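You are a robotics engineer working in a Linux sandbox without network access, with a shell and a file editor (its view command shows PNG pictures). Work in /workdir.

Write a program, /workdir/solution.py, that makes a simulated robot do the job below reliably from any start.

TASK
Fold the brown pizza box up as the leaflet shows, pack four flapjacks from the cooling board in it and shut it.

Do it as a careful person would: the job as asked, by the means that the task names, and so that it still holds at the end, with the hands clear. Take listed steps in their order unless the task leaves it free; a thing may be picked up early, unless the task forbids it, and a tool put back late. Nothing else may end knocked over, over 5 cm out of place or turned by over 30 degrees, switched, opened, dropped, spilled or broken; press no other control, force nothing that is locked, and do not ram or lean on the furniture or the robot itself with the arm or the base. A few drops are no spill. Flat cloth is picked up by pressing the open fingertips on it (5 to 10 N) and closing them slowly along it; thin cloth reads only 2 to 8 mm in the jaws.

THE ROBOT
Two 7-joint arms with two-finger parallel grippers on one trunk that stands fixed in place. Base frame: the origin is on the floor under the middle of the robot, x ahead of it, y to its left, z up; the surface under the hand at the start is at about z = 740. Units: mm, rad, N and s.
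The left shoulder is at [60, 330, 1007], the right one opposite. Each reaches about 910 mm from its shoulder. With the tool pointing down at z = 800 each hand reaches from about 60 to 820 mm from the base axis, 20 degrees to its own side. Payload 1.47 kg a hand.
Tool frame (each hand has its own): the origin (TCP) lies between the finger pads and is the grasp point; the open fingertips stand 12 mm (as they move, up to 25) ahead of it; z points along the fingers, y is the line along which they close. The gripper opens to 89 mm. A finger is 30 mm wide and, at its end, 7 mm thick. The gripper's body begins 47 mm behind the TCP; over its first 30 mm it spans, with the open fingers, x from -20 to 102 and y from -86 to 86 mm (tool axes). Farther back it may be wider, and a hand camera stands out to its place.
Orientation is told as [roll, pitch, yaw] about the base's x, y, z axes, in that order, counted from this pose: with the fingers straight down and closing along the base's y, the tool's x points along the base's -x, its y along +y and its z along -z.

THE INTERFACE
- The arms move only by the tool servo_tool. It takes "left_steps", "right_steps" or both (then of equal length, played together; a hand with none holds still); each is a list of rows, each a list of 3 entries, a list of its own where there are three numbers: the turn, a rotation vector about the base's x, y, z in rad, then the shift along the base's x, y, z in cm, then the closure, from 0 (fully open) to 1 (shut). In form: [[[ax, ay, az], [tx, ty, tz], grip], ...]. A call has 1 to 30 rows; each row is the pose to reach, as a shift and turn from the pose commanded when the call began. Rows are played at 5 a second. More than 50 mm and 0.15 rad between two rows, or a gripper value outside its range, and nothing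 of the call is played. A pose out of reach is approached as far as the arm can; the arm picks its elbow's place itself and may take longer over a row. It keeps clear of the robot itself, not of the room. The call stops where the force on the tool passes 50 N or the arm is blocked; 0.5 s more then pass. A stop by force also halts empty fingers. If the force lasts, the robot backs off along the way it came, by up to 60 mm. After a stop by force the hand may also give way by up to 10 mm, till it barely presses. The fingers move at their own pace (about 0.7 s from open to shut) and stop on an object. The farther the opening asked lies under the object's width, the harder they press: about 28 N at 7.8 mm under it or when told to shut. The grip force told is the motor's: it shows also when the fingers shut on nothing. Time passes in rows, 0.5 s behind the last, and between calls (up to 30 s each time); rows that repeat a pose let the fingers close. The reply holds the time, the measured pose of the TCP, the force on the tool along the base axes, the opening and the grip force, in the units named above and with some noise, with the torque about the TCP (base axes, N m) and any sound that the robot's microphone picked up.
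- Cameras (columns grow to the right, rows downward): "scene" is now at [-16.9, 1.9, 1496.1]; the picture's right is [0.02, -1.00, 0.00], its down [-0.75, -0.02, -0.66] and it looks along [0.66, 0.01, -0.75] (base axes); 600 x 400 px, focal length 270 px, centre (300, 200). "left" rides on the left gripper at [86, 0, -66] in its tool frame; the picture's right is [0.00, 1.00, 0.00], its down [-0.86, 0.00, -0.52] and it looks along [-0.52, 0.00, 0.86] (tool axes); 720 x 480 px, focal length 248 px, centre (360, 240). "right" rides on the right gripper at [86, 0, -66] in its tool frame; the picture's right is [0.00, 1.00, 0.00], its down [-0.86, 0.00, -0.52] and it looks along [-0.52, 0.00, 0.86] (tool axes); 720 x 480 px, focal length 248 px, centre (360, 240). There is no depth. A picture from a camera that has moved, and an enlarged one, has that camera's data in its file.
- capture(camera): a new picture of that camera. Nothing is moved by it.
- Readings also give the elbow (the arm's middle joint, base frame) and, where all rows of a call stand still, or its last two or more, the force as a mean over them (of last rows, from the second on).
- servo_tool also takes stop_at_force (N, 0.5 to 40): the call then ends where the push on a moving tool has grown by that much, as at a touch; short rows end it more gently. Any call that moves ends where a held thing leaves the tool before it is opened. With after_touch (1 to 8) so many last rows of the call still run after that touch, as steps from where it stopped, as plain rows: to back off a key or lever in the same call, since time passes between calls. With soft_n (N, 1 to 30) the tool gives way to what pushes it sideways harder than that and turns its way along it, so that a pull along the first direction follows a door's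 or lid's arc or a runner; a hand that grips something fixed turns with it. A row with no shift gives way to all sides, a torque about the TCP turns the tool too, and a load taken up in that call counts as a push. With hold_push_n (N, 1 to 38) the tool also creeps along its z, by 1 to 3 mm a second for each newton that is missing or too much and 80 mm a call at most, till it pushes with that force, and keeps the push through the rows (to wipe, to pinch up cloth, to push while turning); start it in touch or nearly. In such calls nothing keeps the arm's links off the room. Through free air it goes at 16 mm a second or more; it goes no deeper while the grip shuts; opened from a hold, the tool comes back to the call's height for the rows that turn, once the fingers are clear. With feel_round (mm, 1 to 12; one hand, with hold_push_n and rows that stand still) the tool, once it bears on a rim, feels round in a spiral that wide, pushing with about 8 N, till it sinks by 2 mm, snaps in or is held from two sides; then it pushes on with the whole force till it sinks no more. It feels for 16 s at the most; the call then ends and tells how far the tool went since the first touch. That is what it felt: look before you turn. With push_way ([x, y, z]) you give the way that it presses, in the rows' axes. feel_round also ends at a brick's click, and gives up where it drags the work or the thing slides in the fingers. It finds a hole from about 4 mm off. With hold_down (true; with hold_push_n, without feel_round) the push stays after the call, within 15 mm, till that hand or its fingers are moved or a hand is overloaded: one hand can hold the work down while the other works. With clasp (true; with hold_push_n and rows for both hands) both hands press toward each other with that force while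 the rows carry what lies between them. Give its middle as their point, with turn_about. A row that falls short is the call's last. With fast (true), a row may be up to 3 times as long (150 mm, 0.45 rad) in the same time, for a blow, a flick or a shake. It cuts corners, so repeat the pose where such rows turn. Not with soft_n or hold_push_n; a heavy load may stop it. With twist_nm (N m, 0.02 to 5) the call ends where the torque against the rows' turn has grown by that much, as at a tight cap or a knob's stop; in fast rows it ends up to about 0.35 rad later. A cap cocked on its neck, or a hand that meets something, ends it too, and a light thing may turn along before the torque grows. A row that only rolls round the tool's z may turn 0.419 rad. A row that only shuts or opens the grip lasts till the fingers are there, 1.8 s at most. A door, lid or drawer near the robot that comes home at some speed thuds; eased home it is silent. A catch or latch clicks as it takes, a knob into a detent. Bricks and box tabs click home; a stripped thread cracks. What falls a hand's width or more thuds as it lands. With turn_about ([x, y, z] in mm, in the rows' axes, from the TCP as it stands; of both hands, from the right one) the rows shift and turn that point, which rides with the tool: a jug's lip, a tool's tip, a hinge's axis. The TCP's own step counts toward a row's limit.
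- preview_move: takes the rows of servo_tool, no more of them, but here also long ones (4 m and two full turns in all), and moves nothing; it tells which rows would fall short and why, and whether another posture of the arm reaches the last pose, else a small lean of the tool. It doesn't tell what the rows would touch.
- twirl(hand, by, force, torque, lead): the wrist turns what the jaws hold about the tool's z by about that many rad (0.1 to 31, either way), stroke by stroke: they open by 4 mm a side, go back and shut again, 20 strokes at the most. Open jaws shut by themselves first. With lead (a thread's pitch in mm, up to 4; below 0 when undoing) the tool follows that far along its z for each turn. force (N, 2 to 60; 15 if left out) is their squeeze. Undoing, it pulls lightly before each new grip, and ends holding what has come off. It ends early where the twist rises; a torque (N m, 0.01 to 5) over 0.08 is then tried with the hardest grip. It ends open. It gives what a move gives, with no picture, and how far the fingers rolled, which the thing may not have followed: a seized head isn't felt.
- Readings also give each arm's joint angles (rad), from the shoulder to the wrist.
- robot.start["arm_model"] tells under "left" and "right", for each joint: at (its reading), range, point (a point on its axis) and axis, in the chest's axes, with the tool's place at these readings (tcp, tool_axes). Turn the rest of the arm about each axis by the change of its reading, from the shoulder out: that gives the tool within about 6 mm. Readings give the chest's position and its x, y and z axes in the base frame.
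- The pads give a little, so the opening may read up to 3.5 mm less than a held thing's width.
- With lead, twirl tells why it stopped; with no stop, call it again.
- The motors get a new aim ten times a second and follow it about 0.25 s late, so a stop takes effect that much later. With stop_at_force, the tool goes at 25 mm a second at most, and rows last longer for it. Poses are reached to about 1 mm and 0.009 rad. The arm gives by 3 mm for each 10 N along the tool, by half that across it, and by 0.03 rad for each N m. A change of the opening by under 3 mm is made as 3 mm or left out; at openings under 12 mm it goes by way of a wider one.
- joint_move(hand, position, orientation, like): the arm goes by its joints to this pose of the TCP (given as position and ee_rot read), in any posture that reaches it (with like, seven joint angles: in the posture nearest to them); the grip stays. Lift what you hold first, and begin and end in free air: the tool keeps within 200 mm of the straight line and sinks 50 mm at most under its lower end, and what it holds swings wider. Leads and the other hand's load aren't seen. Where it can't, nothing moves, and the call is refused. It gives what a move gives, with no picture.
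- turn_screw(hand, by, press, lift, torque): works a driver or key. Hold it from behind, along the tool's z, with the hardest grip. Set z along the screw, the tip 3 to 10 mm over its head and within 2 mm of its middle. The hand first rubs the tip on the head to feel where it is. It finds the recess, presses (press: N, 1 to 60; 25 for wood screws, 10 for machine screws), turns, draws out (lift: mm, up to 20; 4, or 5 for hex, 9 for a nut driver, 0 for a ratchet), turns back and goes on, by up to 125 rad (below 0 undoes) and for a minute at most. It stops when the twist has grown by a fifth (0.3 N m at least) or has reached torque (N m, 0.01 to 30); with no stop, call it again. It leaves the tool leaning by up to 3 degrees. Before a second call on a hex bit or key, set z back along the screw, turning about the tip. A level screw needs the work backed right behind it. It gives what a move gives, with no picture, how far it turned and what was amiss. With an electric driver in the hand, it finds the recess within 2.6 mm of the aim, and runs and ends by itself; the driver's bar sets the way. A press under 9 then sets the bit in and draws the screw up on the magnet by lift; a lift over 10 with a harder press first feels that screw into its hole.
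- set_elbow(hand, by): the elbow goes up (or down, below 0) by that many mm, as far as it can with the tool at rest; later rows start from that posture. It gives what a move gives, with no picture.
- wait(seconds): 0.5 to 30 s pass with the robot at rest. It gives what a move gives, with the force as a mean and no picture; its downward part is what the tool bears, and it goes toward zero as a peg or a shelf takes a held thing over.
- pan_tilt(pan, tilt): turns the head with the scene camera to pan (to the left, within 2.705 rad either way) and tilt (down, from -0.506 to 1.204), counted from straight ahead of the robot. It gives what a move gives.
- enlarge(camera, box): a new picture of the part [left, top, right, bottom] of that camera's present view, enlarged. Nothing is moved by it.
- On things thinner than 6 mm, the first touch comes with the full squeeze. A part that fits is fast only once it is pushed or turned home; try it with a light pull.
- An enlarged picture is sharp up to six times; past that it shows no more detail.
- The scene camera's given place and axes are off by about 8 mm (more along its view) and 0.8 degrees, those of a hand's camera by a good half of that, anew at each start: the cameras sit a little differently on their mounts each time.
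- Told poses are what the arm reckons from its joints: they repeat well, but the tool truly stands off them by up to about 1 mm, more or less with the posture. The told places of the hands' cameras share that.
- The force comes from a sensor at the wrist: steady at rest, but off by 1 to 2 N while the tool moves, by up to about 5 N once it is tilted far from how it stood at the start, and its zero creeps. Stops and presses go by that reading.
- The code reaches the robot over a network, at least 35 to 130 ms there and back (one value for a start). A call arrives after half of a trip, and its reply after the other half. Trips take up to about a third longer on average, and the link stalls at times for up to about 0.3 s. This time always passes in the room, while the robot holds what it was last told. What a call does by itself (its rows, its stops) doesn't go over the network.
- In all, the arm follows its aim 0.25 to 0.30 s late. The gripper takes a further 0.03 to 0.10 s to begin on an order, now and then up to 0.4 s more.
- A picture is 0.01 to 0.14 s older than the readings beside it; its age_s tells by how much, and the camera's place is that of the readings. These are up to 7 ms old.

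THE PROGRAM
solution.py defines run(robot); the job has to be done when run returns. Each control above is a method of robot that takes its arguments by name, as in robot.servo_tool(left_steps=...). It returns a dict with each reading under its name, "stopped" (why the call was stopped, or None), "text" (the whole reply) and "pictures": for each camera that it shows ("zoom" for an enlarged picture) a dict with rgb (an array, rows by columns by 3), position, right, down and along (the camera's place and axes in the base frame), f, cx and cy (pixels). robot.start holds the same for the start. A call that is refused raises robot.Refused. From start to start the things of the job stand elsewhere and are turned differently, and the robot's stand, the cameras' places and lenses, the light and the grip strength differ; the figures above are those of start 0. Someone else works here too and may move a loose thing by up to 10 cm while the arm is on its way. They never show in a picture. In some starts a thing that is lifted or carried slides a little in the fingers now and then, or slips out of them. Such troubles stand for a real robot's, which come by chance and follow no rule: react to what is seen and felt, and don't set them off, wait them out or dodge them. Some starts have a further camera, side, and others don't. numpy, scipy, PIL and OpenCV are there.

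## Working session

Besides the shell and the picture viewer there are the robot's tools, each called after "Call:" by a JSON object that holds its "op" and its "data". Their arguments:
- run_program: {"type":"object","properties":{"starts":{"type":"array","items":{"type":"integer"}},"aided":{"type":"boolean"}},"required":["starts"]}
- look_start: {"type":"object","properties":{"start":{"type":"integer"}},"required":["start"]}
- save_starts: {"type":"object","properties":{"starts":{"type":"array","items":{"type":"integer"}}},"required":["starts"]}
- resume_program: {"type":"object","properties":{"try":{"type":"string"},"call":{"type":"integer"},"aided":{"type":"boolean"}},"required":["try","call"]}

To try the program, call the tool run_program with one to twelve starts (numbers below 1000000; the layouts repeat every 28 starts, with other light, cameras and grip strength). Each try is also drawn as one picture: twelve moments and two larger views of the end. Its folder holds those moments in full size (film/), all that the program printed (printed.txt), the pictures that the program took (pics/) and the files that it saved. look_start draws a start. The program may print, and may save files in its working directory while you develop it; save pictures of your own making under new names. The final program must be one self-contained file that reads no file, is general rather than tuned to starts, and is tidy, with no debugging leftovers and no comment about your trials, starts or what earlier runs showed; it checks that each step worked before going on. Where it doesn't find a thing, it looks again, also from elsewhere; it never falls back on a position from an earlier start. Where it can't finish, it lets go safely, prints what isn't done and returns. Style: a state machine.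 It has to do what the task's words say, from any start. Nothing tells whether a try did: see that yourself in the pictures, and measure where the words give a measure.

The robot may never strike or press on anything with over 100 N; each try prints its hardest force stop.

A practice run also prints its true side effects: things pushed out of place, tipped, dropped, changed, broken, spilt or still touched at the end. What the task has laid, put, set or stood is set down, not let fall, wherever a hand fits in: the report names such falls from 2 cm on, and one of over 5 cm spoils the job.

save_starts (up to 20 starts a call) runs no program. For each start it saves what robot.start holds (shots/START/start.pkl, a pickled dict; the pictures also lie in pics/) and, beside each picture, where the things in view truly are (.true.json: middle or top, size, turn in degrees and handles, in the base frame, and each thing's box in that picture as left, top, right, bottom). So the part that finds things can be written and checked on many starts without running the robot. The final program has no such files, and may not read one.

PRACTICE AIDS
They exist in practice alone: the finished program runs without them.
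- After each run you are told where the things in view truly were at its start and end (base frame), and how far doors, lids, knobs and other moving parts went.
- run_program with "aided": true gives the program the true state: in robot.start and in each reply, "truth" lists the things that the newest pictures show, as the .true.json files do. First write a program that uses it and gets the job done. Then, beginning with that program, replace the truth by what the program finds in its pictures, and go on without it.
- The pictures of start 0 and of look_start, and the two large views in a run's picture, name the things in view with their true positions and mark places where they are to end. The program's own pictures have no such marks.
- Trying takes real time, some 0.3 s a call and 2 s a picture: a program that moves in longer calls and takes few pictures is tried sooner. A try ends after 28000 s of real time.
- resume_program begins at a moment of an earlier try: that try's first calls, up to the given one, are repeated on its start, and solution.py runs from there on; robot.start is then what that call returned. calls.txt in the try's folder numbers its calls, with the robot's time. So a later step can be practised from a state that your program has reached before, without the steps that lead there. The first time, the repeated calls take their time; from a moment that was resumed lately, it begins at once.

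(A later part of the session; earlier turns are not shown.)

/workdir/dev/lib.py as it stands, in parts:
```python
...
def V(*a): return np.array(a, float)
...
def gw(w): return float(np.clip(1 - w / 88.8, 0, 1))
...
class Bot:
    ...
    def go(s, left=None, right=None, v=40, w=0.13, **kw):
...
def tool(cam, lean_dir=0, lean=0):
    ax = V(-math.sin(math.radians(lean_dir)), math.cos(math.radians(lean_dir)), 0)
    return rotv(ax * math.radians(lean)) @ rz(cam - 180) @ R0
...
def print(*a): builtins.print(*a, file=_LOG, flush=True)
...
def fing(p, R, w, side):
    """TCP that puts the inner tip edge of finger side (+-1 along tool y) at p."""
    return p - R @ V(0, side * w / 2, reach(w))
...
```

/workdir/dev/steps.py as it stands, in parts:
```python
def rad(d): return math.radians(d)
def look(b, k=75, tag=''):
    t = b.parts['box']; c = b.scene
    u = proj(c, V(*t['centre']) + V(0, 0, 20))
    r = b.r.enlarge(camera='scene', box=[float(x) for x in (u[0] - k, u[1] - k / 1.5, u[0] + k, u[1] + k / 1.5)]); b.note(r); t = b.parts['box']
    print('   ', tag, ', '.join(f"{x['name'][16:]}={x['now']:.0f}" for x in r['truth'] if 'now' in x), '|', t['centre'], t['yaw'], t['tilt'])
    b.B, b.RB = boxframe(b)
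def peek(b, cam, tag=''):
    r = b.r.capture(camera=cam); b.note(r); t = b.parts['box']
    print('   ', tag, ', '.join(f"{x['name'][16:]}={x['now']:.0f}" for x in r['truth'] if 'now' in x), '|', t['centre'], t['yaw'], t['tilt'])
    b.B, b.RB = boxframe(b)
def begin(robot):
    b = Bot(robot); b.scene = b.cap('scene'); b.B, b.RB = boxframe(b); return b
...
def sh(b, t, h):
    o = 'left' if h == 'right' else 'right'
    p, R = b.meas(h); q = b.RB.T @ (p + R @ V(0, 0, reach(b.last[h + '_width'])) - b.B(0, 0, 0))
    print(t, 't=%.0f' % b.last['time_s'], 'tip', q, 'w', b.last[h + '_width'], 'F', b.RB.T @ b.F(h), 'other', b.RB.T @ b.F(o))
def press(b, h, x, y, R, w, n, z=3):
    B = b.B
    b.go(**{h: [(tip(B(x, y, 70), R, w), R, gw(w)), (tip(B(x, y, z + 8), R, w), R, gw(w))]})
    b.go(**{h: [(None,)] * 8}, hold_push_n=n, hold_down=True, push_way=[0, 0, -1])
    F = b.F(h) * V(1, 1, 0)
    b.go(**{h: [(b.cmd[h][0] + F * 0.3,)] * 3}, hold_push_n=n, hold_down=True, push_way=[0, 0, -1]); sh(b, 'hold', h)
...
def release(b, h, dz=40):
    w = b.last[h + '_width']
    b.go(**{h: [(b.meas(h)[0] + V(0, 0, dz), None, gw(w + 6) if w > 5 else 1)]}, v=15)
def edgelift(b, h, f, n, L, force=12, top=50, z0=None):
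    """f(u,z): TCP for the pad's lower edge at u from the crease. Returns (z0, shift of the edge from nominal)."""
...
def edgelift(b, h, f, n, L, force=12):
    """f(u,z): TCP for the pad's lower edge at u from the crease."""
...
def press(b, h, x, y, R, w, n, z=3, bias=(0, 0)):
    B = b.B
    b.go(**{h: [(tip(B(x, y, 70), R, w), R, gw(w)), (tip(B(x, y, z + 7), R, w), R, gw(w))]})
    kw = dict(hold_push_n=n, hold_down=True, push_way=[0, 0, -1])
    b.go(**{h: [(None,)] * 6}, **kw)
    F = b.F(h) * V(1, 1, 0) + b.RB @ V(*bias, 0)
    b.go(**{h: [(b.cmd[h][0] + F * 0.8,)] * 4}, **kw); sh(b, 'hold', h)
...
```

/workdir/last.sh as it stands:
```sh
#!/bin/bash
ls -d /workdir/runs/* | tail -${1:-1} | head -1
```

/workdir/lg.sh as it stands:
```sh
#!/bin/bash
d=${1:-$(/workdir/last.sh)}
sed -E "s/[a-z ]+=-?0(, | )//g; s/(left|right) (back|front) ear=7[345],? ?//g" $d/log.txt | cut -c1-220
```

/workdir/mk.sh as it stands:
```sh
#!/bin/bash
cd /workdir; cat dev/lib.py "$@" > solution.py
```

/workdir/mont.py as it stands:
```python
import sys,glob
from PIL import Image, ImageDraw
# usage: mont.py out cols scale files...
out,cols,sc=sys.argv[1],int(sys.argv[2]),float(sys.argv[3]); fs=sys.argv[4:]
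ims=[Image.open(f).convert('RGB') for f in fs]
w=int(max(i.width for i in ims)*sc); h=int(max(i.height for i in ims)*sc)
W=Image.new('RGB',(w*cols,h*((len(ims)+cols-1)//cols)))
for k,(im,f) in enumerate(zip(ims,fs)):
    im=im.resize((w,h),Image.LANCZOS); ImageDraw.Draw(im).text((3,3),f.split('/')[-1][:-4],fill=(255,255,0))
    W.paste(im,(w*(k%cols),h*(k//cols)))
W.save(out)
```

Call:
{"op": "resume_program", "data": {"try": "021_start15", "call": 69, "aided": true}}

```text
start 15: the program ran to its end; ended at 148 s after 18 calls; force stops 0; side effects: bake box is still touched; bake box inner is still touched; picture: runs/023_start15/film.png
truly, at the start (base frame, mm): brown pizza box middle [583.0, -182.0, 741.0], turned 177.0 degrees; flapjack middle [599.0, 164.0, 759.0], turned 126.0 degrees; brown pizza box inside top [583.0, -184.0, 743.0], turned 177.0 degrees; flapjack middle [733.0, 242.0, 759.0], turned 123.0 degrees; flapjack middle [545.0, 105.0, 759.0], turned 119.0 degrees; flapjack middle [678.0, 182.0, 759.0], turned 116.0 degrees; cooling board middle [639.0, 174.0, 745.0], turned 120.0 degrees; brown pizza box right side middle [477.0, -177.0, 741.0], turned to -0.0 degrees (shut 90.0, open 0.0); brown pizza box right back ear middle [473.0, -277.0, 741.0], turned to 0.0 degrees (shut 90.0, open 0.0); brown pizza box right front ear middle [483.0, -75.0, 741.0], turned to -0.0 degrees (shut 90.0, open 0.0); brown pizza box back wall middle [578.0, -283.0, 741.0], turned to -0.0 degrees (shut 90.0, open 0.0); brown pizza box inner wall middle [591.0, -28.0, 741.0], turned to 0.0 degrees (shut 90.0, open 0.0); brown pizza box right lid wing middle [478.0, -377.0, 741.0], turned to 0.0 degrees (shut 90.0, open 0.0); brown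 pizza box front wall middle [588.0, -82.0, 741.0], turned to -0.0 degrees (shut 90.0, open 0.0); brown pizza box wall top middle [589.0, -54.0, 741.0], turned to -0.0 degrees (shut 90.0, open 0.0); brown pizza box lid middle [573.0, -379.0, 741.0], turned to 0.0 degrees (shut 90.0, open 0.0)
truly, at the end (base frame, mm): brown pizza box middle [593.0, -173.0, 741.0], turned -179.0 degrees; flapjack middle [599.0, 164.0, 759.0], turned 126.0 degrees; brown pizza box inside top [593.0, -175.0, 743.0], turned -179.0 degrees; flapjack middle [733.0, 242.0, 759.0], turned 123.0 degrees; flapjack middle [545.0, 105.0, 759.0], turned 119.0 degrees; flapjack middle [678.0, 182.0, 759.0], turned 116.0 degrees; brown pizza box inner wall middle [589.0, -23.0, 765.0], turned to 9.5 degrees (shut 90.0, open 0.0); brown pizza box wall top middle [589.0, -46.0, 752.0], turned to 10.4 degrees (shut 90.0, open 0.0); brown pizza box front wall middle [590.0, -73.0, 746.0], turned to 10.6 degrees (shut 90.0, open 0.0); brown pizza box back wall middle [595.0, -274.0, 742.0], turned to 0.0 degrees (shut 90.0, open 0.0); brown pizza box right back ear middle [532.0, -255.0, 772.0], turned to 74.1 degrees (shut 90.0, open 0.0); brown pizza box left back ear middle [660.0, -252.0, 773.0], turned to 73.7 degrees (shut 90.0, open 0.0); brown pizza box left front ear middle [654.0, -90.0, 773.0], turned to 73.8 degrees (shut 90.0, open 0.0); brown pizza box right front ear middle [529.0, -94.0, 773.0], turned to 74.3 degrees (shut 90.0, open 0.0); brown pizza box right side middle [504.0, -175.0, 765.0], turned to 73.5 degrees (shut 90.0, open 0.0); brown pizza box left side middle [682.0, -171.0, 764.0], turned to 70.9 degrees (shut 90.0, open 0.0)
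truly, parts that move: brown pizza box right side turns from 90 (shut) to 0 (open) degrees: -0 at the start, -0 to 73.5 on the way, 73.5 at the end; brown pizza box right back ear turns from 90 (shut) to 0 (open) degrees: 0 at the start, 0 to 74.1 on the way, 74.1 at the end; brown pizza box right front ear turns from 90 (shut) to 0 (open) degrees: -0 at the start, -0 to 74.3 on the way, 74.3 at the end; brown pizza box back wall turns from 90 (shut) to 0 (open) degrees: -0 at the start, -0 to -0 on the way, 0 at the end; brown pizza box inner wall turns from 90 (shut) to 0 (open) degrees: 0 at the start, 0 to 9.5 on the way, 9.5 at the end; brown pizza box right lid wing turns from 90 (shut) to 0 (open) degrees: 0 at the start, 0 to 0 on the way, 0 at the end; brown pizza box front wall turns from 90 (shut) to 0 (open) degrees: -0 at the start, -0 to 10.6 on the way, 10.6 at the end; brown pizza box wall top turns from 90 (shut) to 0 (open) degrees: -0 at the start, -0 to 10.4 on the way, 10.4 at the end
```

```bash
cd /workdir; d=$(./last.sh); ./lg.sh; python3 mont.py pics/z.png 2 0.9 $(ls $d/pics/*left.png | tail -4); tail -1 $d/calls.txt
```

```text
[  0.5 109.   -1.2  -0. ]
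[ -0.5 102.7  -1.4  -0.2] [ 0.8 -0.2  2.5]
-0.5 [ -2.  100.4  -1.4  -1.1] [  3.1 -11.3   5. ]
3 [ -2.2 100.   -1.3  -0.9] [  1.6 -10.6   0. ]
6 [-2.3 99.6  1.3 -0.7] [ 0.3 -8.8 -0.1]
     wall top=1, inner wall=1, front wall=1,right side=74, left side=71 | [592.0, -172.0, 741.0] -179.0 0
9 [-2.7 99.3  4.3 -0.7] [ 0.4 -9.   0.2]
12 [-2.7 98.7  7.6 -0.7] [ 0.7 -9.2  0.4]
     wall top=3, inner wall=3, front wall=2,right side=74, left side=71 | [592.0, -172.0, 741.0] -179.0 0
16 [-3.  97.7 11.7 -0.7] [ 1.  -9.3  0.6]
20 [-2.7 96.5 16.4 -0.7] [-0.5 -8.4  0.8]
     wall top=6, inner wall=6, front wall=4,right side=74, left side=71 | [593.0, -173.0, 741.0] -179.0 0
25 [-2.9 95.  21.4 -0.6] [ 0.4 -6.9  0.8]
30 [-2.8 93.1 26.8 -0.7] [ 0.5 -8.   1.1]
     inner wall=8, wall top=9, front wall=8,right side=74, left side=71 | [593.0, -173.0, 741.0] -179.0 0
36 [-2.8 90.7 33.  -0.6] [-0.3 -7.   1.1]
87 147.8 s servo_tool
```

```bash
cd /workdir; cat > dev/e7.py <<'EOF'
def run(robot):
    b = begin(robot)
    release(b, 'right', 15)
    press(b, 'right', 0, 30, b.RB @ tool(90, 90, 30), 50, 36, bias=(0, -3))
    peek(b, 'left')
    B, RB = b.B, b.RB
    h = 'left'
    R = RB @ tool(180, -90, 3); W = 88.8
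    sd = -np.sign((RB.T @ R)[1, 1]); n = RB @ V(0, -1, 0)
    f = lambda u, z: fing(B(0, -128 - u, z), R, W, sd); f.R = R
    z0 = edgelift(b, h, f, n, 49.5, force=12, crack=40, top=55)
    look(b); B, RB = b.B, b.RB
    P = [(f(14, z0 + 35),), (f(1.5, z0 + 37),)]
    b.go(left=P + [P[-1]], v=6); sh(b, '90', h); look(b)
    P = []
    for th in (105, 120, 135):
        t = rad(th)
        P.append((f(36 * math.cos(t) + 1.5 * math.sin(t), z0 + 4 + 36 * math.sin(t) - 1.5 * math.cos(t)),))
    b.go(left=P + [P[-1]] * 10, v=6); sh(b, 'over', h); look(b)
    b.go(left=[(f(0, z0 + 42),), (f(30, z0 + 35),), (f(30, z0 + 1),)], v=12); look(b)
    f = lambda u, z: fing(B(0, -76.5 - u, z), R, W, sd)
    L = 52
    b.go(left=[(f(L + 4, z0 + 1),), (f(L - 10, z0 + 2),), (None,)], v=5); sh(b, 'pre', h); look(b)
    P = [(f(42 * math.cos(rad(t)), z0 + 2 + 42 * math.sin(rad(t))),) for t in (10, 20, 30, 40)]
    b.go(left=P + [P[-1]], v=5); sh(b, '40', h); look(b)
EOF
./mk.sh dev/steps.py dev/e7.py
```

```text
(no output)
```

Call:
{"op": "resume_program", "data": {"try": "021_start15", "call": 69, "aided": true}}

```text
start 15: the program ran to its end; ended at 165 s after 24 calls; force stops 0; side effects: bake box is still touched; bake box inner is still touched; picture: runs/024_start15/film.png
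truly, at the start (base frame, mm): brown pizza box middle [583.0, -182.0, 741.0], turned 177.0 degrees; flapjack middle [599.0, 164.0, 759.0], turned 126.0 degrees; brown pizza box inside top [583.0, -184.0, 743.0], turned 177.0 degrees; flapjack middle [733.0, 242.0, 759.0], turned 123.0 degrees; flapjack middle [545.0, 105.0, 759.0], turned 119.0 degrees; flapjack middle [678.0, 182.0, 759.0], turned 116.0 degrees; cooling board middle [639.0, 174.0, 745.0], turned 120.0 degrees; brown pizza box right side middle [477.0, -177.0, 741.0], turned to -0.0 degrees (shut 90.0, open 0.0); brown pizza box right back ear middle [473.0, -277.0, 741.0], turned to 0.0 degrees (shut 90.0, open 0.0); brown pizza box right front ear middle [483.0, -75.0, 741.0], turned to -0.0 degrees (shut 90.0, open 0.0); brown pizza box back wall middle [578.0, -283.0, 741.0], turned to -0.0 degrees (shut 90.0, open 0.0); brown pizza box inner wall middle [591.0, -28.0, 741.0], turned to 0.0 degrees (shut 90.0, open 0.0); brown pizza box right lid wing middle [478.0, -377.0, 741.0], turned to 0.0 degrees (shut 90.0, open 0.0); brown pizza box front wall middle [588.0, -82.0, 741.0], turned to -0.0 degrees (shut 90.0, open 0.0); brown pizza box wall top middle [589.0, -54.0, 741.0], turned to -0.0 degrees (shut 90.0, open 0.0); brown pizza box lid middle [573.0, -379.0, 741.0], turned to 0.0 degrees (shut 90.0, open 0.0)
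truly, at the end (base frame, mm): brown pizza box middle [594.0, -177.0, 741.0], turned -180.0 degrees; flapjack middle [599.0, 164.0, 759.0], turned 126.0 degrees; brown pizza box inside top [594.0, -179.0, 743.0], turned -180.0 degrees; flapjack middle [733.0, 242.0, 759.0], turned 123.0 degrees; flapjack middle [545.0, 105.0, 759.0], turned 119.0 degrees; flapjack middle [678.0, 182.0, 759.0], turned 116.0 degrees; brown pizza box inner wall middle [594.0, -67.0, 796.0], turned to 74.0 degrees (shut 90.0, open 0.0); brown pizza box front wall middle [594.0, -81.0, 756.0], turned to 36.8 degrees (shut 90.0, open 0.0); brown pizza box wall top middle [594.0, -60.0, 773.0], turned to 3.8 degrees (shut 90.0, open 0.0); brown pizza box left front ear middle [657.0, -96.0, 773.0], turned to 73.7 degrees (shut 90.0, open 0.0); brown pizza box right front ear middle [533.0, -96.0, 773.0], turned to 74.3 degrees (shut 90.0, open 0.0); brown pizza box back wall middle [594.0, -278.0, 742.0], turned to 0.0 degrees (shut 90.0, open 0.0); brown pizza box right back ear middle [531.0, -258.0, 772.0], turned to 74.1 degrees (shut 90.0, open 0.0); brown pizza box left back ear middle [659.0, -258.0, 773.0], turned to 73.7 degrees (shut 90.0, open 0.0); brown pizza box right side middle [506.0, -177.0, 765.0], turned to 73.5 degrees (shut 90.0, open 0.0); brown pizza box left side middle [684.0, -177.0, 764.0], turned to 70.9 degrees (shut 90.0, open 0.0)
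truly, parts that move: brown pizza box right side turns from 90 (shut) to 0 (open) degrees: -0 at the start, -0 to 73.5 on the way, 73.5 at the end; brown pizza box right back ear turns from 90 (shut) to 0 (open) degrees: 0 at the start, 0 to 74.1 on the way, 74.1 at the end; brown pizza box right front ear turns from 90 (shut) to 0 (open) degrees: -0 at the start, -0 to 74.3 on the way, 74.3 at the end; brown pizza box back wall turns from 90 (shut) to 0 (open) degrees: -0 at the start, -0 to -0 on the way, 0 at the end; brown pizza box inner wall turns from 90 (shut) to 0 (open) degrees: 0 at the start, 0 to 121.4 on the way, 74 at the end; brown pizza box right lid wing turns from 90 (shut) to 0 (open) degrees: 0 at the start, 0 to 0 on the way, 0 at the end; brown pizza box front wall turns from 90 (shut) to 0 (open) degrees: -0 at the start, -0 to 36.8 on the way, 36.8 at the end; brown pizza box wall top turns from 90 (shut) to 0 (open) degrees: -0 at the start, -0 to 15 on the way, 3.8 at the end
```

```bash
cd /workdir; d=$(./last.sh); ./lg.sh; python3 mont.py pics/z.png 3 0.75 $d/pics/*zoom.png; tail -1 $d/calls.txt
```

```text
hold t=138 tip [ 5.1 30.8  9.5] w 52.8 F [ 4.1  1.8 36.7] other [0. 0. 0.]
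right side=74, left side=71, | [591.0, -172.0, 741.0] -179.0 0
preload u=39.9 at [48.4 -2.5] t=144 tip [  -2.4 -132.3   -0.2] w 89.1 F [  1.9 -12.    0.1] other [ 3.9  2.2 36.4]
cracked t=147 tip [  -3.1 -123.8   26.1] w 89.1 F [  1.6 -13.6   4.6] other [ 3.4  2.7 35.9]
shift -1.272012147503423
inner wall=4,right side=74, left side=71 | [592.0, -173.0, 741.0] -179.0 0
lifted t=152 tip [  -2.3 -108.8   39.4] w 89.1 F [-0.3 -6.3  3.8] other [ 2.1  2.6 35.3]
     inner wall=51,wall top=12,right side=74, left side=71 | [593.0, -174.0, 741.0] -179.0 0
90 t=154 tip [ -1.4 -87.5  37.5] w 88.9 F [ 0.7 -3.9  1.7] other [ 1.8  2.2 34.6]
     inner wall=74, front wall=5, wall top=12, right side=74, left side=71 | [593.0, -174.0, 741.0] -179.0 0
over t=158 tip [ -1.6 -61.7  31. ] w 88.9 F [ 0.1 -3.4  0.9] other [ 1.7  2.4 34.5]
     inner wall=121, front wall=8, wall top=11, right side=74, left side=71 | [593.0, -174.0, 741.0] -179.0 0
     front wall=1, wall top=1, inner wall=66,right side=74, left side=71 | [593.0, -174.0, 741.0] -179.0 0
pre t=163 tip [ -4.  -85.3  -0.2] w 89.1 F [  2.8 -17.6   1.9] other [ 1.4  4.6 34.1]
wall top=3, inner wall=86, right side=74, left side=71 | [594.0, -177.0, 741.0] -180.0 0
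40 t=165 tip [ -2.  -75.9  32.7] w 89.1 F [  2.6 -15.1   7.7] other [ 1.3  5.1 34.2]
     inner wall=74, front wall=37, wall top=4, right side=74, left side=71 | [594.0, -177.0, 741.0] -180.0 0
93 165.3 s enlarge
```

View /workdir/pics/z.png

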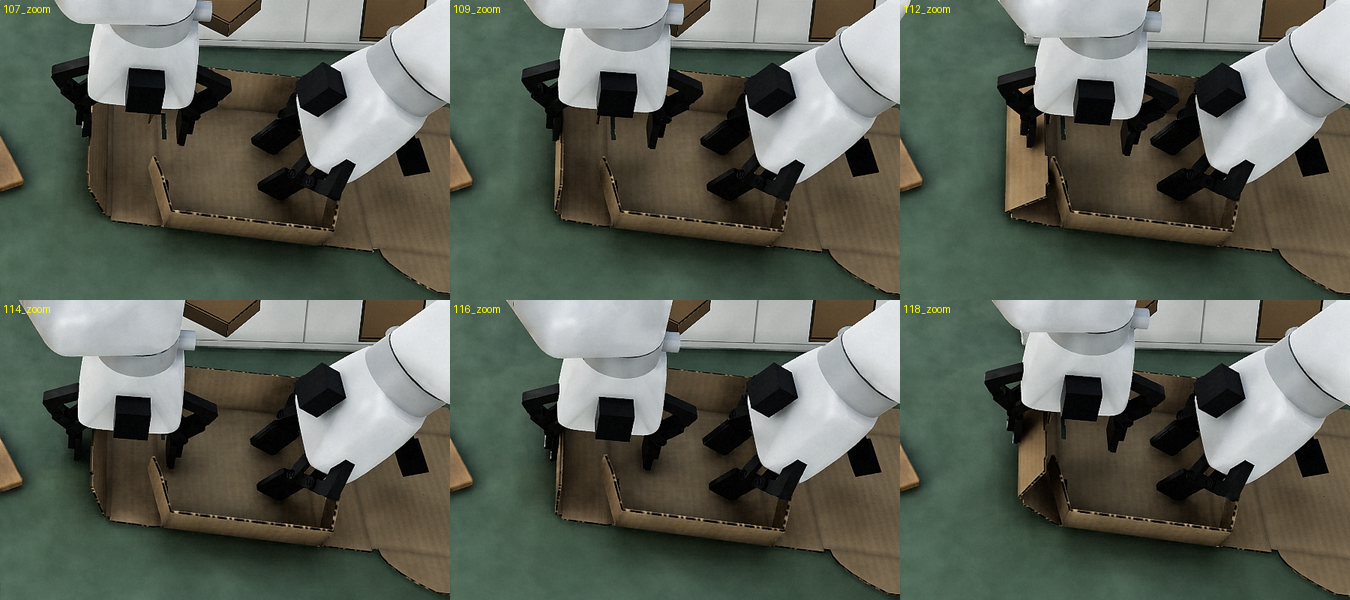

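```bash
cd /workdir; cat > dev/e8.py <<'EOF'
def run(robot):
    b = begin(robot)
    B, RB = b.B, b.RB
    h = 'left'
    sd = -np.sign(tool(180, -90, 3)[1, 1]); z0 = -1.2
    def g(A, lam, w):
        R = RB @ tool(180, -90, lam); return fing(B(0, A[0], z0 + A[1]), R, w, sd), R, gw(w)
    b.go(left=[g((-112, 33), 12, 88.8), g((-97, 34), 25, 88.8), g((-85, 35), 40, 88.8), g((-78, 35), 50, 88.8), (None,)], v=12); sh(b, '90', h); look(b)
    def roll(al):
        k = np.interp(al, [-70, -10], [1, 0]); t = rad(al)
        P = V(-76.5 + 6.9 * k, 56.5 - 6.9 * k) + 30 * V(math.cos(t), math.sin(t)) + 1.5 * V(-math.sin(t), math.cos(t))
        A = V(-78, np.interp(al, [-90, 20], [20, 35])); d = P - A
        return g(A, math.degrees(math.atan2(d[1], d[0])), np.linalg.norm(d))
    b.go(left=[g((-78, 35), 50, 75), g((-78, 35), 50, 60), roll(20), (None,)], v=8); sh(b, 20, h); look(b)
    for als in ((5, -10, -25), (-35, -45, -55), (-65, -75), (-82, -90)):
        b.go(left=[roll(a) for a in als] + [(None,)] * 2, v=5, w=0.06); sh(b, als[-1], h); print(b.last['left_grip_force']); look(b)
    b.go(left=[g((-73, 20), 0, 0)] * 5, v=5); sh(b, 'shut', h); look(b)
    b.go(left=[g((-88, 20), 0, 30), (None,), (None,), g((-88, 90), 0, 30), g((-200, 120), 0, 30)], v=25); sh(b, 'off', h); look(b)
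EOF
./mk.sh dev/steps.py dev/e8.py
```

```text
(no output)
```

Call:
{"op": "resume_program", "data": {"try": "024_start15", "call": 92, "aided": true}}

```text
start 15: the program crashed; ended at 174 s after 6 calls; force stops 0; side effects: bake box is still touched; bake box front is still touched; bake box inner is still touched; picture: runs/025_start15/film.png
truly, at the start (base frame, mm): brown pizza box middle [583.0, -182.0, 741.0], turned 177.0 degrees; flapjack middle [599.0, 164.0, 759.0], turned 126.0 degrees; brown pizza box inside top [583.0, -184.0, 743.0], turned 177.0 degrees; flapjack middle [733.0, 242.0, 759.0], turned 123.0 degrees; flapjack middle [545.0, 105.0, 759.0], turned 119.0 degrees; flapjack middle [678.0, 182.0, 759.0], turned 116.0 degrees; cooling board middle [639.0, 174.0, 745.0], turned 120.0 degrees; brown pizza box right side middle [477.0, -177.0, 741.0], turned to -0.0 degrees (shut 90.0, open 0.0); brown pizza box right back ear middle [473.0, -277.0, 741.0], turned to 0.0 degrees (shut 90.0, open 0.0); brown pizza box right front ear middle [483.0, -75.0, 741.0], turned to -0.0 degrees (shut 90.0, open 0.0); brown pizza box back wall middle [578.0, -283.0, 741.0], turned to -0.0 degrees (shut 90.0, open 0.0); brown pizza box inner wall middle [591.0, -28.0, 741.0], turned to 0.0 degrees (shut 90.0, open 0.0); brown pizza box right lid wing middle [478.0, -377.0, 741.0], turned to 0.0 degrees (shut 90.0, open 0.0); brown pizza box front wall middle [588.0, -82.0, 741.0], turned to -0.0 degrees (shut 90.0, open 0.0); brown pizza box wall top middle [589.0, -54.0, 741.0], turned to -0.0 degrees (shut 90.0, open 0.0); brown pizza box lid middle [573.0, -379.0, 741.0], turned to 0.0 degrees (shut 90.0, open 0.0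)
truly, at the end (base frame, mm): brown pizza box middle [595.0, -178.0, 741.0], turned -180.0 degrees; flapjack middle [599.0, 164.0, 759.0], turned 126.0 degrees; brown pizza box inside top [595.0, -179.0, 743.0], turned -180.0 degrees; flapjack middle [733.0, 242.0, 759.0], turned 123.0 degrees; flapjack middle [545.0, 105.0, 759.0], turned 119.0 degrees; flapjack middle [678.0, 182.0, 759.0], turned 116.0 degrees; brown pizza box wall top middle [595.0, -113.0, 792.0], turned to 1.8 degrees (shut 90.0, open 0.0); brown pizza box inner wall middle [595.0, -138.0, 795.0], turned to 73.4 degrees (shut 90.0, open 0.0); brown pizza box front wall middle [595.0, -107.0, 765.0], turned to 103.3 degrees (shut 90.0, open 0.0); brown pizza box back wall middle [595.0, -278.0, 742.0], turned to 0.0 degrees (shut 90.0, open 0.0); brown pizza box right back ear middle [529.0, -258.0, 773.0], turned to 74.1 degrees (shut 90.0, open 0.0); brown pizza box left back ear middle [661.0, -258.0, 773.0], turned to 73.7 degrees (shut 90.0, open 0.0); brown pizza box right front ear middle [521.0, -127.0, 771.0], turned to 141.3 degrees (shut 90.0, open 0.0); brown pizza box left front ear middle [668.0, -127.0, 770.0], turned to 142.0 degrees (shut 90.0, open 0.0); brown pizza box right side middle [504.0, -178.0, 764.0], turned to 68.6 degrees (shut 90.0, open 0.0); brown pizza box left side middle [685.0, -178.0, 764.0], turned to 68.2 degrees (shut 90.0, open 0.0)
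truly, parts that move: brown pizza box right side turns from 90 (shut) to 0 (open) degrees: -0 at the start, -0 to 73.5 on the way, 68.6 at the end; brown pizza box right back ear turns from 90 (shut) to 0 (open) degrees: 0 at the start, 0 to 74.1 on the way, 74.1 at the end; brown pizza box right front ear turns from 90 (shut) to 0 (open) degrees: -0 at the start, -0 to 141.3 on the way, 141.3 at the end; brown pizza box back wall turns from 90 (shut) to 0 (open) degrees: -0 at the start, -0 to -0 on the way, 0 at the end; brown pizza box inner wall turns from 90 (shut) to 0 (open) degrees: 0 at the start, 0 to 121.4 on the way, 73.4 at the end; brown pizza box right lid wing turns from 90 (shut) to 0 (open) degrees: 0 at the start, 0 to 0 on the way, 0 at the end; brown pizza box front wall turns from 90 (shut) to 0 (open) degrees: -0 at the start, -0 to 103.3 on the way, 103.3 at the end; brown pizza box wall top turns from 90 (shut) to 0 (open) degrees: -0 at the start, -0.3 to 15 on the way, 1.8 at the end
Traceback (most recent call last):
  File "solution.py", line 364, in run
    b.go(left=[roll(a) for a in als] + [(None,)] * 2, v=5, w=0.06); sh(b, als[-1], h); print(b.last['left_grip_force']); look(b)
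    ~~~~^^^^^^^^^^^^^^^^^^^^^^^^^^^^^^^^^^^^^^^^^^^^^^^^^^^^^^^^^^
  File "solution.py", line 63, in go
    j = min(int(np.argmin([np.linalg.norm(x[0] - s.cmd[h][0]) for x in rest[h][:int(st.split()[1]) + 1]])) for h in P)
  File "solution.py", line 63, in <genexpr>
    j = min(int(np.argmin([np.linalg.norm(x[0] - s.cmd[h][0]) for x in rest[h][:int(st.split()[1]) + 1]])) for h in P)
                                                                                ~~~^^^^^^^^^^^^^^^
ValueError: invalid literal for int() with base 10: 'in'
```

```bash
cd /workdir; d=$(./last.sh); ./lg.sh; python3 mont.py pics/z.png 3 0.75 $d/pics/*zoom.png; tail -1 $d/calls.txt
```

```text
90 t=168 tip [  2.3 -44.7  65.4] w 89.1 F [ 1.2 -8.1  1.3] other [ 2.   5.7 36.6]
     inner wall=59,front wall=96,right front ear=108, left front ear=106, right side=71, left side=70 | [595.0, -177.0, 741.0] -180.0 0
20 t=170 tip [  2.9 -57.9  48. ] w 43.1 F [ 0.1 -5.6  0.3] other [ 1.7  5.6 36.5]
inner wall=61, front wall=98,right front ear=119, left front ear=116, right side=68, left side=66 | [595.0, -177.0, 741.0] -180.0 0
  (left) stopped in row 10 (left hand): the held thing left the tool; the commanded pose is now the measured one
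98 173.7 s servo_tool
```

View /workdir/pics/z.png

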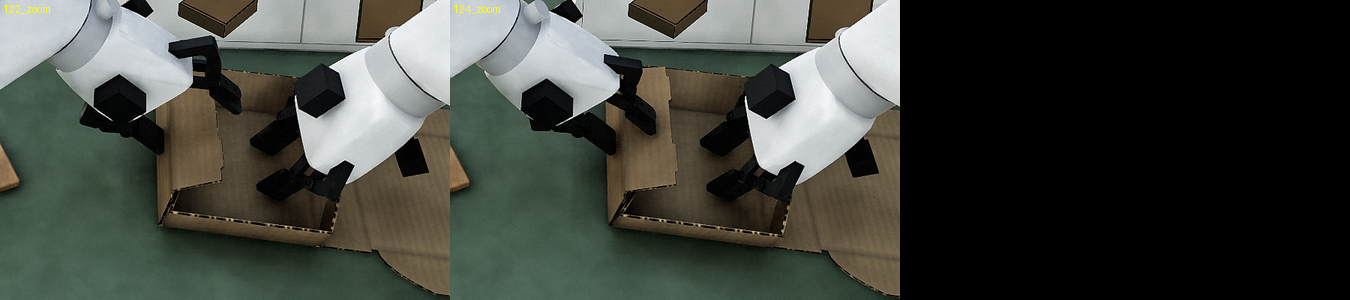

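```bash
cd /workdir; sed -i "s/int(st.split()\[1\])/int(st.split()[3])/" dev/lib.py; sed -n 84,93p runs/024_start15/calls.txt; cat > dev/e8.py <<'EOF'
def run(robot):
    b = begin(robot)
    B, RB = b.B, b.RB
    h = 'left'
    sd = -np.sign(tool(180, -90, 3)[1, 1]); z0 = -1.2
    def g(A, lam, w):
        R = RB @ tool(180, -90, lam); return fing(B(0, A[0], z0 + A[1]), R, w, sd), R, gw(w)
    arc = [g((-76.5 - 45 * math.cos(rad(t)), 2 + 45 * math.sin(rad(t))), 3, 88.8) for t in (0, 10, 20, 30, 40)]
    b.go(left=[g((-134, 1), 3, 88.8)] + arc, v=6); peek(b, h); B, RB = b.B, b.RB
    b.go(left=[g((-110, 33), 12, 88.8), g((-100, 34), 25, 88.8), g((-90, 35), 40, 88.8), g((-84, 35), 50, 88.8), (None,)], v=12); sh(b, '80', h); look(b)
    def roll(al):
        k = np.interp(al, [-80, -40], [1, 0]); t = rad(al); fw = rad(np.interp(al, [-85, -45], [88, 78]))
        d = V(-math.cos(fw), math.sin(fw)); n = V(math.sin(fw), math.cos(fw)); O = V(-76.5, 1.5)
        P = O + d * (55 - 5 * k) + n * 6 * k + 30 * V(math.cos(t), math.sin(t)) + 1.5 * V(-math.sin(t), math.cos(t))
        A = O + d * np.interp(al, [-90, 20], [20, 35]) - 1.5 * n; d = P - A
        return g(A, math.degrees(math.atan2(d[1], d[0])), np.linalg.norm(d))
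    b.go(left=[g((-85, 35), 55, 75), g((-85, 35), 55, 60), roll(25), (None,)], v=8); sh(b, 25, h); look(b)
    for als in ((10, -5, -20), (-30, -40, -50), (-60, -70), (-80, -90)):
        b.go(left=[roll(a) for a in als] + [(None,)] * 2, v=5, w=0.06); sh(b, als[-1], h); print(b.last['left_grip_force']); look(b)
    b.go(left=[g((-73, 20), 0, 0)] * 5, v=5); sh(b, 'shut', h); look(b)
    b.go(left=[g((-88, 20), 0, 30), (None,), (None,), g((-88, 90), 0, 30), g((-200, 120), 0, 30)], v=25); sh(b, 'off', h); look(b)
EOF
./mk.sh dev/steps.py dev/e8.py
```

```text
84 153.9 s servo_tool
85 153.9 s enlarge
86 157.7 s servo_tool
87 157.8 s enlarge
88 160.2 s servo_tool
89 160.2 s enlarge
90 162.8 s servo_tool
91 162.9 s enlarge
92 165.2 s servo_tool
93 165.3 s enlarge
```

Call:
{"op": "resume_program", "data": {"try": "024_start15", "call": 88, "aided": true}}

```text
start 15: the program ran to its end; ended at 201 s after 25 calls; force stops 0; side effects: bake box is still touched; picture: runs/026_start15/film.png
truly, at the start (base frame, mm): brown pizza box middle [583.0, -182.0, 741.0], turned 177.0 degrees; flapjack middle [599.0, 164.0, 759.0], turned 126.0 degrees; brown pizza box inside top [583.0, -184.0, 743.0], turned 177.0 degrees; flapjack middle [733.0, 242.0, 759.0], turned 123.0 degrees; flapjack middle [545.0, 105.0, 759.0], turned 119.0 degrees; flapjack middle [678.0, 182.0, 759.0], turned 116.0 degrees; cooling board middle [639.0, 174.0, 745.0], turned 120.0 degrees; brown pizza box right side middle [477.0, -177.0, 741.0], turned to -0.0 degrees (shut 90.0, open 0.0); brown pizza box right back ear middle [473.0, -277.0, 741.0], turned to 0.0 degrees (shut 90.0, open 0.0); brown pizza box right front ear middle [483.0, -75.0, 741.0], turned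 to -0.0 degrees (shut 90.0, open 0.0); brown pizza box back wall middle [578.0, -283.0, 741.0], turned to -0.0 degrees (shut 90.0, open 0.0); brown pizza box inner wall middle [591.0, -28.0, 741.0], turned to 0.0 degrees (shut 90.0, open 0.0); brown pizza box right lid wing middle [478.0, -377.0, 741.0], turned to 0.0 degrees (shut 90.0, open 0.0); brown pizza box front wall middle [588.0, -82.0, 741.0], turned to -0.0 degrees (shut 90.0, open 0.0); brown pizza box wall top middle [589.0, -54.0, 741.0], turned to -0.0 degrees (shut 90.0, open 0.0); brown pizza box lid middle [573.0, -379.0, 741.0], turned to 0.0 degrees (shut 90.0, open 0.0)
truly, at the end (base frame, mm): brown pizza box middle [594.0, -175.0, 741.0], turned -180.0 degrees; flapjack middle [599.0, 164.0, 759.0], turned 126.0 degrees; brown pizza box inside top [594.0, -177.0, 743.0], turned -180.0 degrees; flapjack middle [733.0, 242.0, 759.0], turned 123.0 degrees; flapjack middle [545.0, 105.0, 759.0], turned 119.0 degrees; flapjack middle [678.0, 182.0, 759.0], turned 116.0 degrees; brown pizza box back wall middle [595.0, -276.0, 741.0], turned to 0.0 degrees (shut 90.0, open 0.0); brown pizza box right back ear middle [533.0, -256.0, 771.0], turned to 74.1 degrees (shut 90.0, open 0.0); brown pizza box left back ear middle [658.0, -256.0, 772.0], turned to 73.7 degrees (shut 90.0, open 0.0); brown pizza box right side middle [507.0, -176.0, 765.0], turned to 77.0 degrees (shut 90.0, open 0.0); brown pizza box left side middle [682.0, -175.0, 765.0], turned to 74.0 degrees (shut 90.0, open 0.0); brown pizza box inner wall middle [593.0, -84.0, 801.0], turned to 72.5 degrees (shut 90.0, open 0.0); brown pizza box wall top middle [593.0, -67.0, 782.0], turned to 14.6 degrees (shut 90.0, open 0.0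); brown pizza box right front ear middle [534.0, -96.0, 771.0], turned to 77.2 degrees (shut 90.0, open 0.0); brown pizza box front wall middle [593.0, -84.0, 760.0], turned to 51.3 degrees (shut 90.0, open 0.0); brown pizza box left front ear middle [655.0, -94.0, 772.0], turned to 75.1 degrees (shut 90.0, open 0.0)
truly, parts that move: brown pizza box right side turns from 90 (shut) to 0 (open) degrees: -0 at the start, -0 to 86.6 on the way, 77 at the end; brown pizza box right back ear turns from 90 (shut) to 0 (open) degrees: 0 at the start, 0 to 74.1 on the way, 74.1 at the end; brown pizza box right front ear turns from 90 (shut) to 0 (open) degrees: -0 at the start, -0 to 101.3 on the way, 77.2 at the end; brown pizza box back wall turns from 90 (shut) to 0 (open) degrees: -0 at the start, -0 to -0 on the way, 0 at the end; brown pizza box inner wall turns from 90 (shut) to 0 (open) degrees: 0 at the start, 0 to 125 on the way, 72.5 at the end; brown pizza box right lid wing turns from 90 (shut) to 0 (open) degrees: 0 at the start, 0 to 0 on the way, 0 at the end; brown pizza box front wall turns from 90 (shut) to 0 (open) degrees: -0 at the start, -0 to 90.5 on the way, 51.3 at the end; brown pizza box wall top turns from 90 (shut) to 0 (open) degrees: -0 at the start, -0 to 32.7 on the way, 14.6 at the end
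```

```bash
cd /workdir; d=$(./last.sh); ./lg.sh; python3 mont.py pics/z.png 3 0.75 $d/pics/*zoom.png; tail -1 $d/calls.txt
```

```text
     inner wall=78, front wall=38, wall top=4, right side=74, left side=71 | [594.0, -176.0, 741.0] -180.0 0
80 t=167 tip [ -1.5 -57.3  68.5] w 88.9 F [ 0.6 -3.9 -0.2] other [ 1.6  4.1 36.1]
     inner wall=66, wall top=1, front wall=75,left front ear=83, right front ear=84, right side=71, left side=69 | [594.0, -176.0, 741.0] -180.0 0
25 t=169 tip [ -0.5 -73.9  52.1] w 41.1 F [-1.1 -1.   1.3] other [ 1.8  4.3 36.3]
     wall top=2, inner wall=74, front wall=76,left front ear=84, right front ear=84, right side=71, left side=69 | [594.0, -176.0, 741.0] -180.0 0
  (left) stopped in row 4 (left hand): the held thing left the tool; the commanded pose is now the measured one
  (left) stopped in row 9 (left hand): the held thing left the tool; the commanded pose is now the measured one
  (left) stopped in row 11 (left hand): the held thing left the tool; the commanded pose is now the measured one
  (left) stopped in row 11 (left hand): the held thing left the tool; the commanded pose is now the measured one
  (left) stopped in row 11 (left hand): the held thing left the tool; the commanded pose is now the measured one
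-20 t=186 tip [ -0.8 -67.4  47.6] w 31.7 F [ 1.   1.  13.5] other [ 1.2  3.6 35.8]
5.4
     wall top=3, inner wall=89, front wall=86,left front ear=97, right front ear=93, right side=78, left side=77 | [594.0, -176.0, 741.0] -180.0 0
  (left) stopped in row 8 (left hand): the held thing left the tool; the commanded pose is now the measured one
-50 t=191 tip [ -0.9 -68.3  38.9] w 22.4 F [ 0.8  2.6 14. ] other [ 1.   3.3 35.4]
9.3
     wall top=10, inner wall=114, front wall=90, left front ear=90,right front ear=90, right side=83, left side=83 | [594.0, -175.0, 741.0] -180.0 0
-70 t=194 tip [ -1.  -68.3  37.6] w 19.1 F [ 3.1 -1.  19. ] other [ 1.2  3.5 35.3]
13.5
     wall top=21, inner wall=117, front wall=90, left front ear=90,right front ear=90, right side=85, left side=85 | [594.0, -175.0, 741.0] -180.0 0
-90 t=195 tip [ -1.  -69.5  35.6] w 17.2 F [ 4.7 -1.2 21.1] other [ 1.2  3.5 35.6]
22.9
     wall top=26, inner wall=121, front wall=90, left front ear=90, right front ear=90, right side=86, left side=86 | [594.0, -175.0, 741.0] -180.0 0
shut t=197 tip [ -1.1 -70.5  33.5] w 14.3 F [ 6.2 -5.6 21.4] other [ 0.7  3.5 35.1]
     wall top=33, inner wall=125, front wall=90, left front ear=90, right front ear=90, right side=87, left side=87 | [594.0, -175.0, 741.0] -180.0 0
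off t=201 tip [   0.7 -183.5  118.2] w 30.4 F [ 0.1 -0.3 -0.1] other [ 1.6  4.2 36.6]
right side=77, left side=74, inner wall=72, wall top=15, right front ear=77, front wall=51, | [594.0, -175.0, 741.0] -180.0 0
113 201.4 s enlarge
```

View /workdir/pics/z.png

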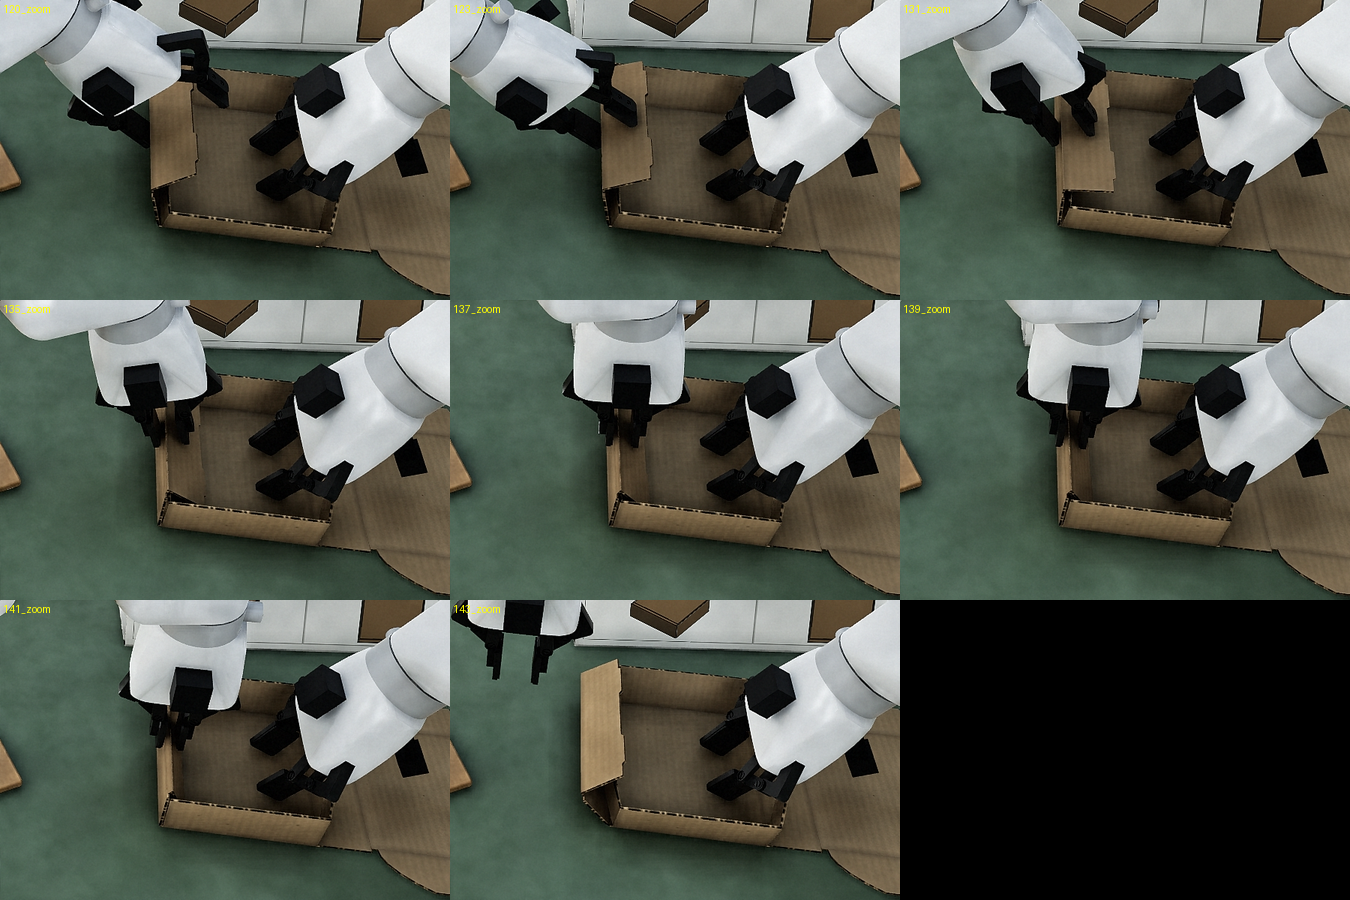

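```bash
cd /workdir; cat > dev/e8.py <<'EOF'
def run(robot):
    b = begin(robot)
    B, RB = b.B, b.RB
    h = 'left'
    sd = -np.sign(tool(180, -90, 3)[1, 1]); z0 = -1.2
    def g(A, lam, w):
        R = RB @ tool(180, -90, lam); return fing(B(0, A[0], z0 + A[1]), R, w, sd), R, gw(w)
    b.go(left=[g((-135, 40), 45, 88.8), g((-110, 35), 45, 88.8)], v=30)
    b.go(left=[g((-87, 38), 50, 88.8), (None,)], v=8); sh(b, '75', h); look(b)
    b.go(left=[g((-87, 38), 50, 70), g((-87, 38), 48, 55), g((-87, 38), 45, 46), (None,)], v=8); sh(b, 'w46', h); look(b)
    b.go(left=[g((-86, 34), 30, 46), g((-85, 30), 15, 46), (None,)], v=5, w=0.07); sh(b, '15', h); look(b)
    b.go(left=[g((-82, 24), 5, 36), g((-81, 18), 0, 30), (None,)], v=4, w=0.07); sh(b, '0', h); look(b)
    b.go(left=[g((-80, 12), 0, 22), (None,), (None,)], v=3); sh(b, '22', h); look(b)
    b.go(left=[g((-74, 10), 0, 0)] * 6, v=5); sh(b, 'shut', h); look(b)
    b.go(left=[g((-88, 10), 0, 30), (None,), (None,), g((-88, 90), 0, 30), g((-200, 120), 0, 30)], v=25); sh(b, 'off', h); look(b)
EOF
./mk.sh dev/steps.py dev/e8.py
```

```text
(no output)
```

Call:
{"op": "resume_program", "data": {"try": "026_start15", "call": 112, "aided": true}}

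```text
start 15: the program ran to its end; ended at 220 s after 16 calls; force stops 1, the hardest at 54 N; side effects: bake box is still touched; picture: runs/027_start15/film.png
truly, at the start (base frame, mm): brown pizza box middle [583.0, -182.0, 741.0], turned 177.0 degrees; flapjack middle [599.0, 164.0, 759.0], turned 126.0 degrees; brown pizza box inside top [583.0, -184.0, 743.0], turned 177.0 degrees; flapjack middle [733.0, 242.0, 759.0], turned 123.0 degrees; flapjack middle [545.0, 105.0, 759.0], turned 119.0 degrees; flapjack middle [678.0, 182.0, 759.0], turned 116.0 degrees; cooling board middle [639.0, 174.0, 745.0], turned 120.0 degrees; brown pizza box right side middle [477.0, -177.0, 741.0], turned to -0.0 degrees (shut 90.0, open 0.0); brown pizza box right back ear middle [473.0, -277.0, 741.0], turned to 0.0 degrees (shut 90.0, open 0.0); brown pizza box right front ear middle [483.0, -75.0, 741.0], turned to -0.0 degrees (shut 90.0, open 0.0); brown pizza box back wall middle [578.0, -283.0, 741.0], turned to -0.0 degrees (shut 90.0, open 0.0); brown pizza box inner wall middle [591.0, -28.0, 741.0], turned to 0.0 degrees (shut 90.0, open 0.0); brown pizza box right lid wing middle [478.0, -377.0, 741.0], turned to 0.0 degrees (shut 90.0, open 0.0); brown pizza box front wall middle [588.0, -82.0, 741.0], turned to -0.0 degrees (shut 90.0, open 0.0); brown pizza box wall top middle [589.0, -54.0, 741.0], turned to -0.0 degrees (shut 90.0, open 0.0); brown pizza box lid middle [573.0, -379.0, 741.0], turned to 0.0 degrees (shut 90.0, open 0.0)
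truly, at the end (base frame, mm): brown pizza box middle [592.0, -171.0, 741.0], turned -177.0 degrees; flapjack middle [599.0, 164.0, 759.0], turned 126.0 degrees; brown pizza box inside top [592.0, -172.0, 743.0], turned -177.0 degrees; flapjack middle [733.0, 242.0, 759.0], turned 123.0 degrees; flapjack middle [545.0, 105.0, 759.0], turned 119.0 degrees; flapjack middle [678.0, 182.0, 759.0], turned 116.0 degrees; brown pizza box back wall middle [597.0, -271.0, 741.0], turned to 0.0 degrees (shut 90.0, open 0.0); brown pizza box right back ear middle [534.0, -254.0, 771.0], turned to 74.0 degrees (shut 90.0, open 0.0); brown pizza box left back ear middle [659.0, -249.0, 772.0], turned to 73.7 degrees (shut 90.0, open 0.0); brown pizza box right side middle [505.0, -175.0, 765.0], turned to 77.0 degrees (shut 90.0, open 0.0); brown pizza box left side middle [680.0, -167.0, 765.0], turned to 74.0 degrees (shut 90.0, open 0.0); brown pizza box wall top middle [587.0, -65.0, 784.0], turned to 19.9 degrees (shut 90.0, open 0.0); brown pizza box inner wall middle [588.0, -83.0, 800.0], turned to 72.5 degrees (shut 90.0, open 0.0); brown pizza box right front ear middle [530.0, -94.0, 771.0], turned to 78.1 degrees (shut 90.0, open 0.0); brown pizza box front wall middle [588.0, -80.0, 761.0], turned to 53.5 degrees (shut 90.0, open 0.0); brown pizza box left front ear middle [649.0, -88.0, 772.0], turned to 76.1 degrees (shut 90.0, open 0.0)
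truly, parts that move: brown pizza box right side turns from 90 (shut) to 0 (open) degrees: -0 at the start, -0 to 86.6 on the way, 77 at the end; brown pizza box right back ear turns from 90 (shut) to 0 (open) degrees: 0 at the start, 0 to 74.1 on the way, 74 at the end; brown pizza box right front ear turns from 90 (shut) to 0 (open) degrees: -0 at the start, -0 to 110.8 on the way, 78.1 at the end; brown pizza box back wall turns from 90 (shut) to 0 (open) degrees: -0 at the start, -0 to -0 on the way, 0 at the end; brown pizza box inner wall turns from 90 (shut) to 0 (open) degrees: 0 at the start, 0 to 125 on the way, 72.5 at the end; brown pizza box right lid wing turns from 90 (shut) to 0 (open) degrees: 0 at the start, 0 to 0 on the way, 0 at the end; brown pizza box front wall turns from 90 (shut) to 0 (open) degrees: -0 at the start, -0 to 94.5 on the way, 53.5 at the end; brown pizza box wall top turns from 90 (shut) to 0 (open) degrees: -0 at the start, -0 to 32.7 on the way, 19.9 at the end
```

```bash
cd /workdir; d=$(./last.sh); ./lg.sh; python3 mont.py pics/z.png 3 0.75 $d/pics/*zoom.png; tail -1 $d/calls.txt
```

```text
75 t=205 tip [ -0.8 -58.7  70.6] w 88.9 F [ 0.3 -1.6 -0.4] other [ 1.4  3.2 36.1]
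     inner wall=69, wall top=14, front wall=73,left front ear=85, right front ear=84, right side=73, left side=70 | [594.0, -175.0, 741.0] -180.0 0
w46 t=207 tip [ -0.8 -70.8  54.7] w 46.4 F [ 0.3 -0.4  2.5] other [ 1.1  3.2 35.9]
     wall top=12, inner wall=66, front wall=76,left front ear=84, right front ear=85, right side=73, left side=71 | [594.0, -175.0, 741.0] -180.0 0
15 t=209 tip [ -1.3 -56.8  51. ] w 48.4 F [ 3.   1.8 17.7] other [ 1.   3.2 35.3]
     inner wall=70, wall top=12, front wall=94,left front ear=113, right front ear=108, right side=76, left side=75 | [594.0, -175.0, 741.0] -180.0 0
0 t=211 tip [ -1.4 -53.1  53. ] w 38.5 F [10.5  1.7 41.8] other [ 1.4  3.  34.6]
     inner wall=75, wall top=13, front wall=94,left front ear=114, right front ear=110, right side=78, left side=78 | [594.0, -175.0, 741.0] -180.0 0
  stopped: stopped in row 5 (left hand): the arm was blocked; the commanded pose is now the measured one
22 t=213 tip [ -3.7 -58.1  53.1] w 29.3 F [ 4.8 -9.6  8.8] other [ 1.6  3.1 34.4]
     inner wall=72, wall top=18, front wall=94,left front ear=110, right front ear=111, right side=80, left side=80 | [594.0, -175.0, 741.0] -180.0 0
  stopped: stopped in row 10 (left hand): the force on the tool passed its limit at 54 N (the readings are from after the stop); the commanded pose is now the measured one
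shut t=216 tip [ -8.6 -64.4  55.1] w 0.0 F [ 1.  -1.6  4.5] other [-1.5  0.5  3.1]
     wall top=27, inner wall=65, front wall=91,left front ear=96, right front ear=95, right side=81, left side=80 | [595.0, -177.0, 741.0] -180.0 0
   stops so far: 2, the hardest at 54 N
off t=220 tip [   2.1 -184.   115.8] w 29.9 F [ 0.1 -0.1 -0.2] other [ 1.3 -1.4  5.8]
right side=77, left side=74, wall top=20, inner wall=72, right front ear=78, front wall=54, left front ear=76 | [592.0, -171.0, 741.0] -177.0 0
128 219.7 s enlarge
```

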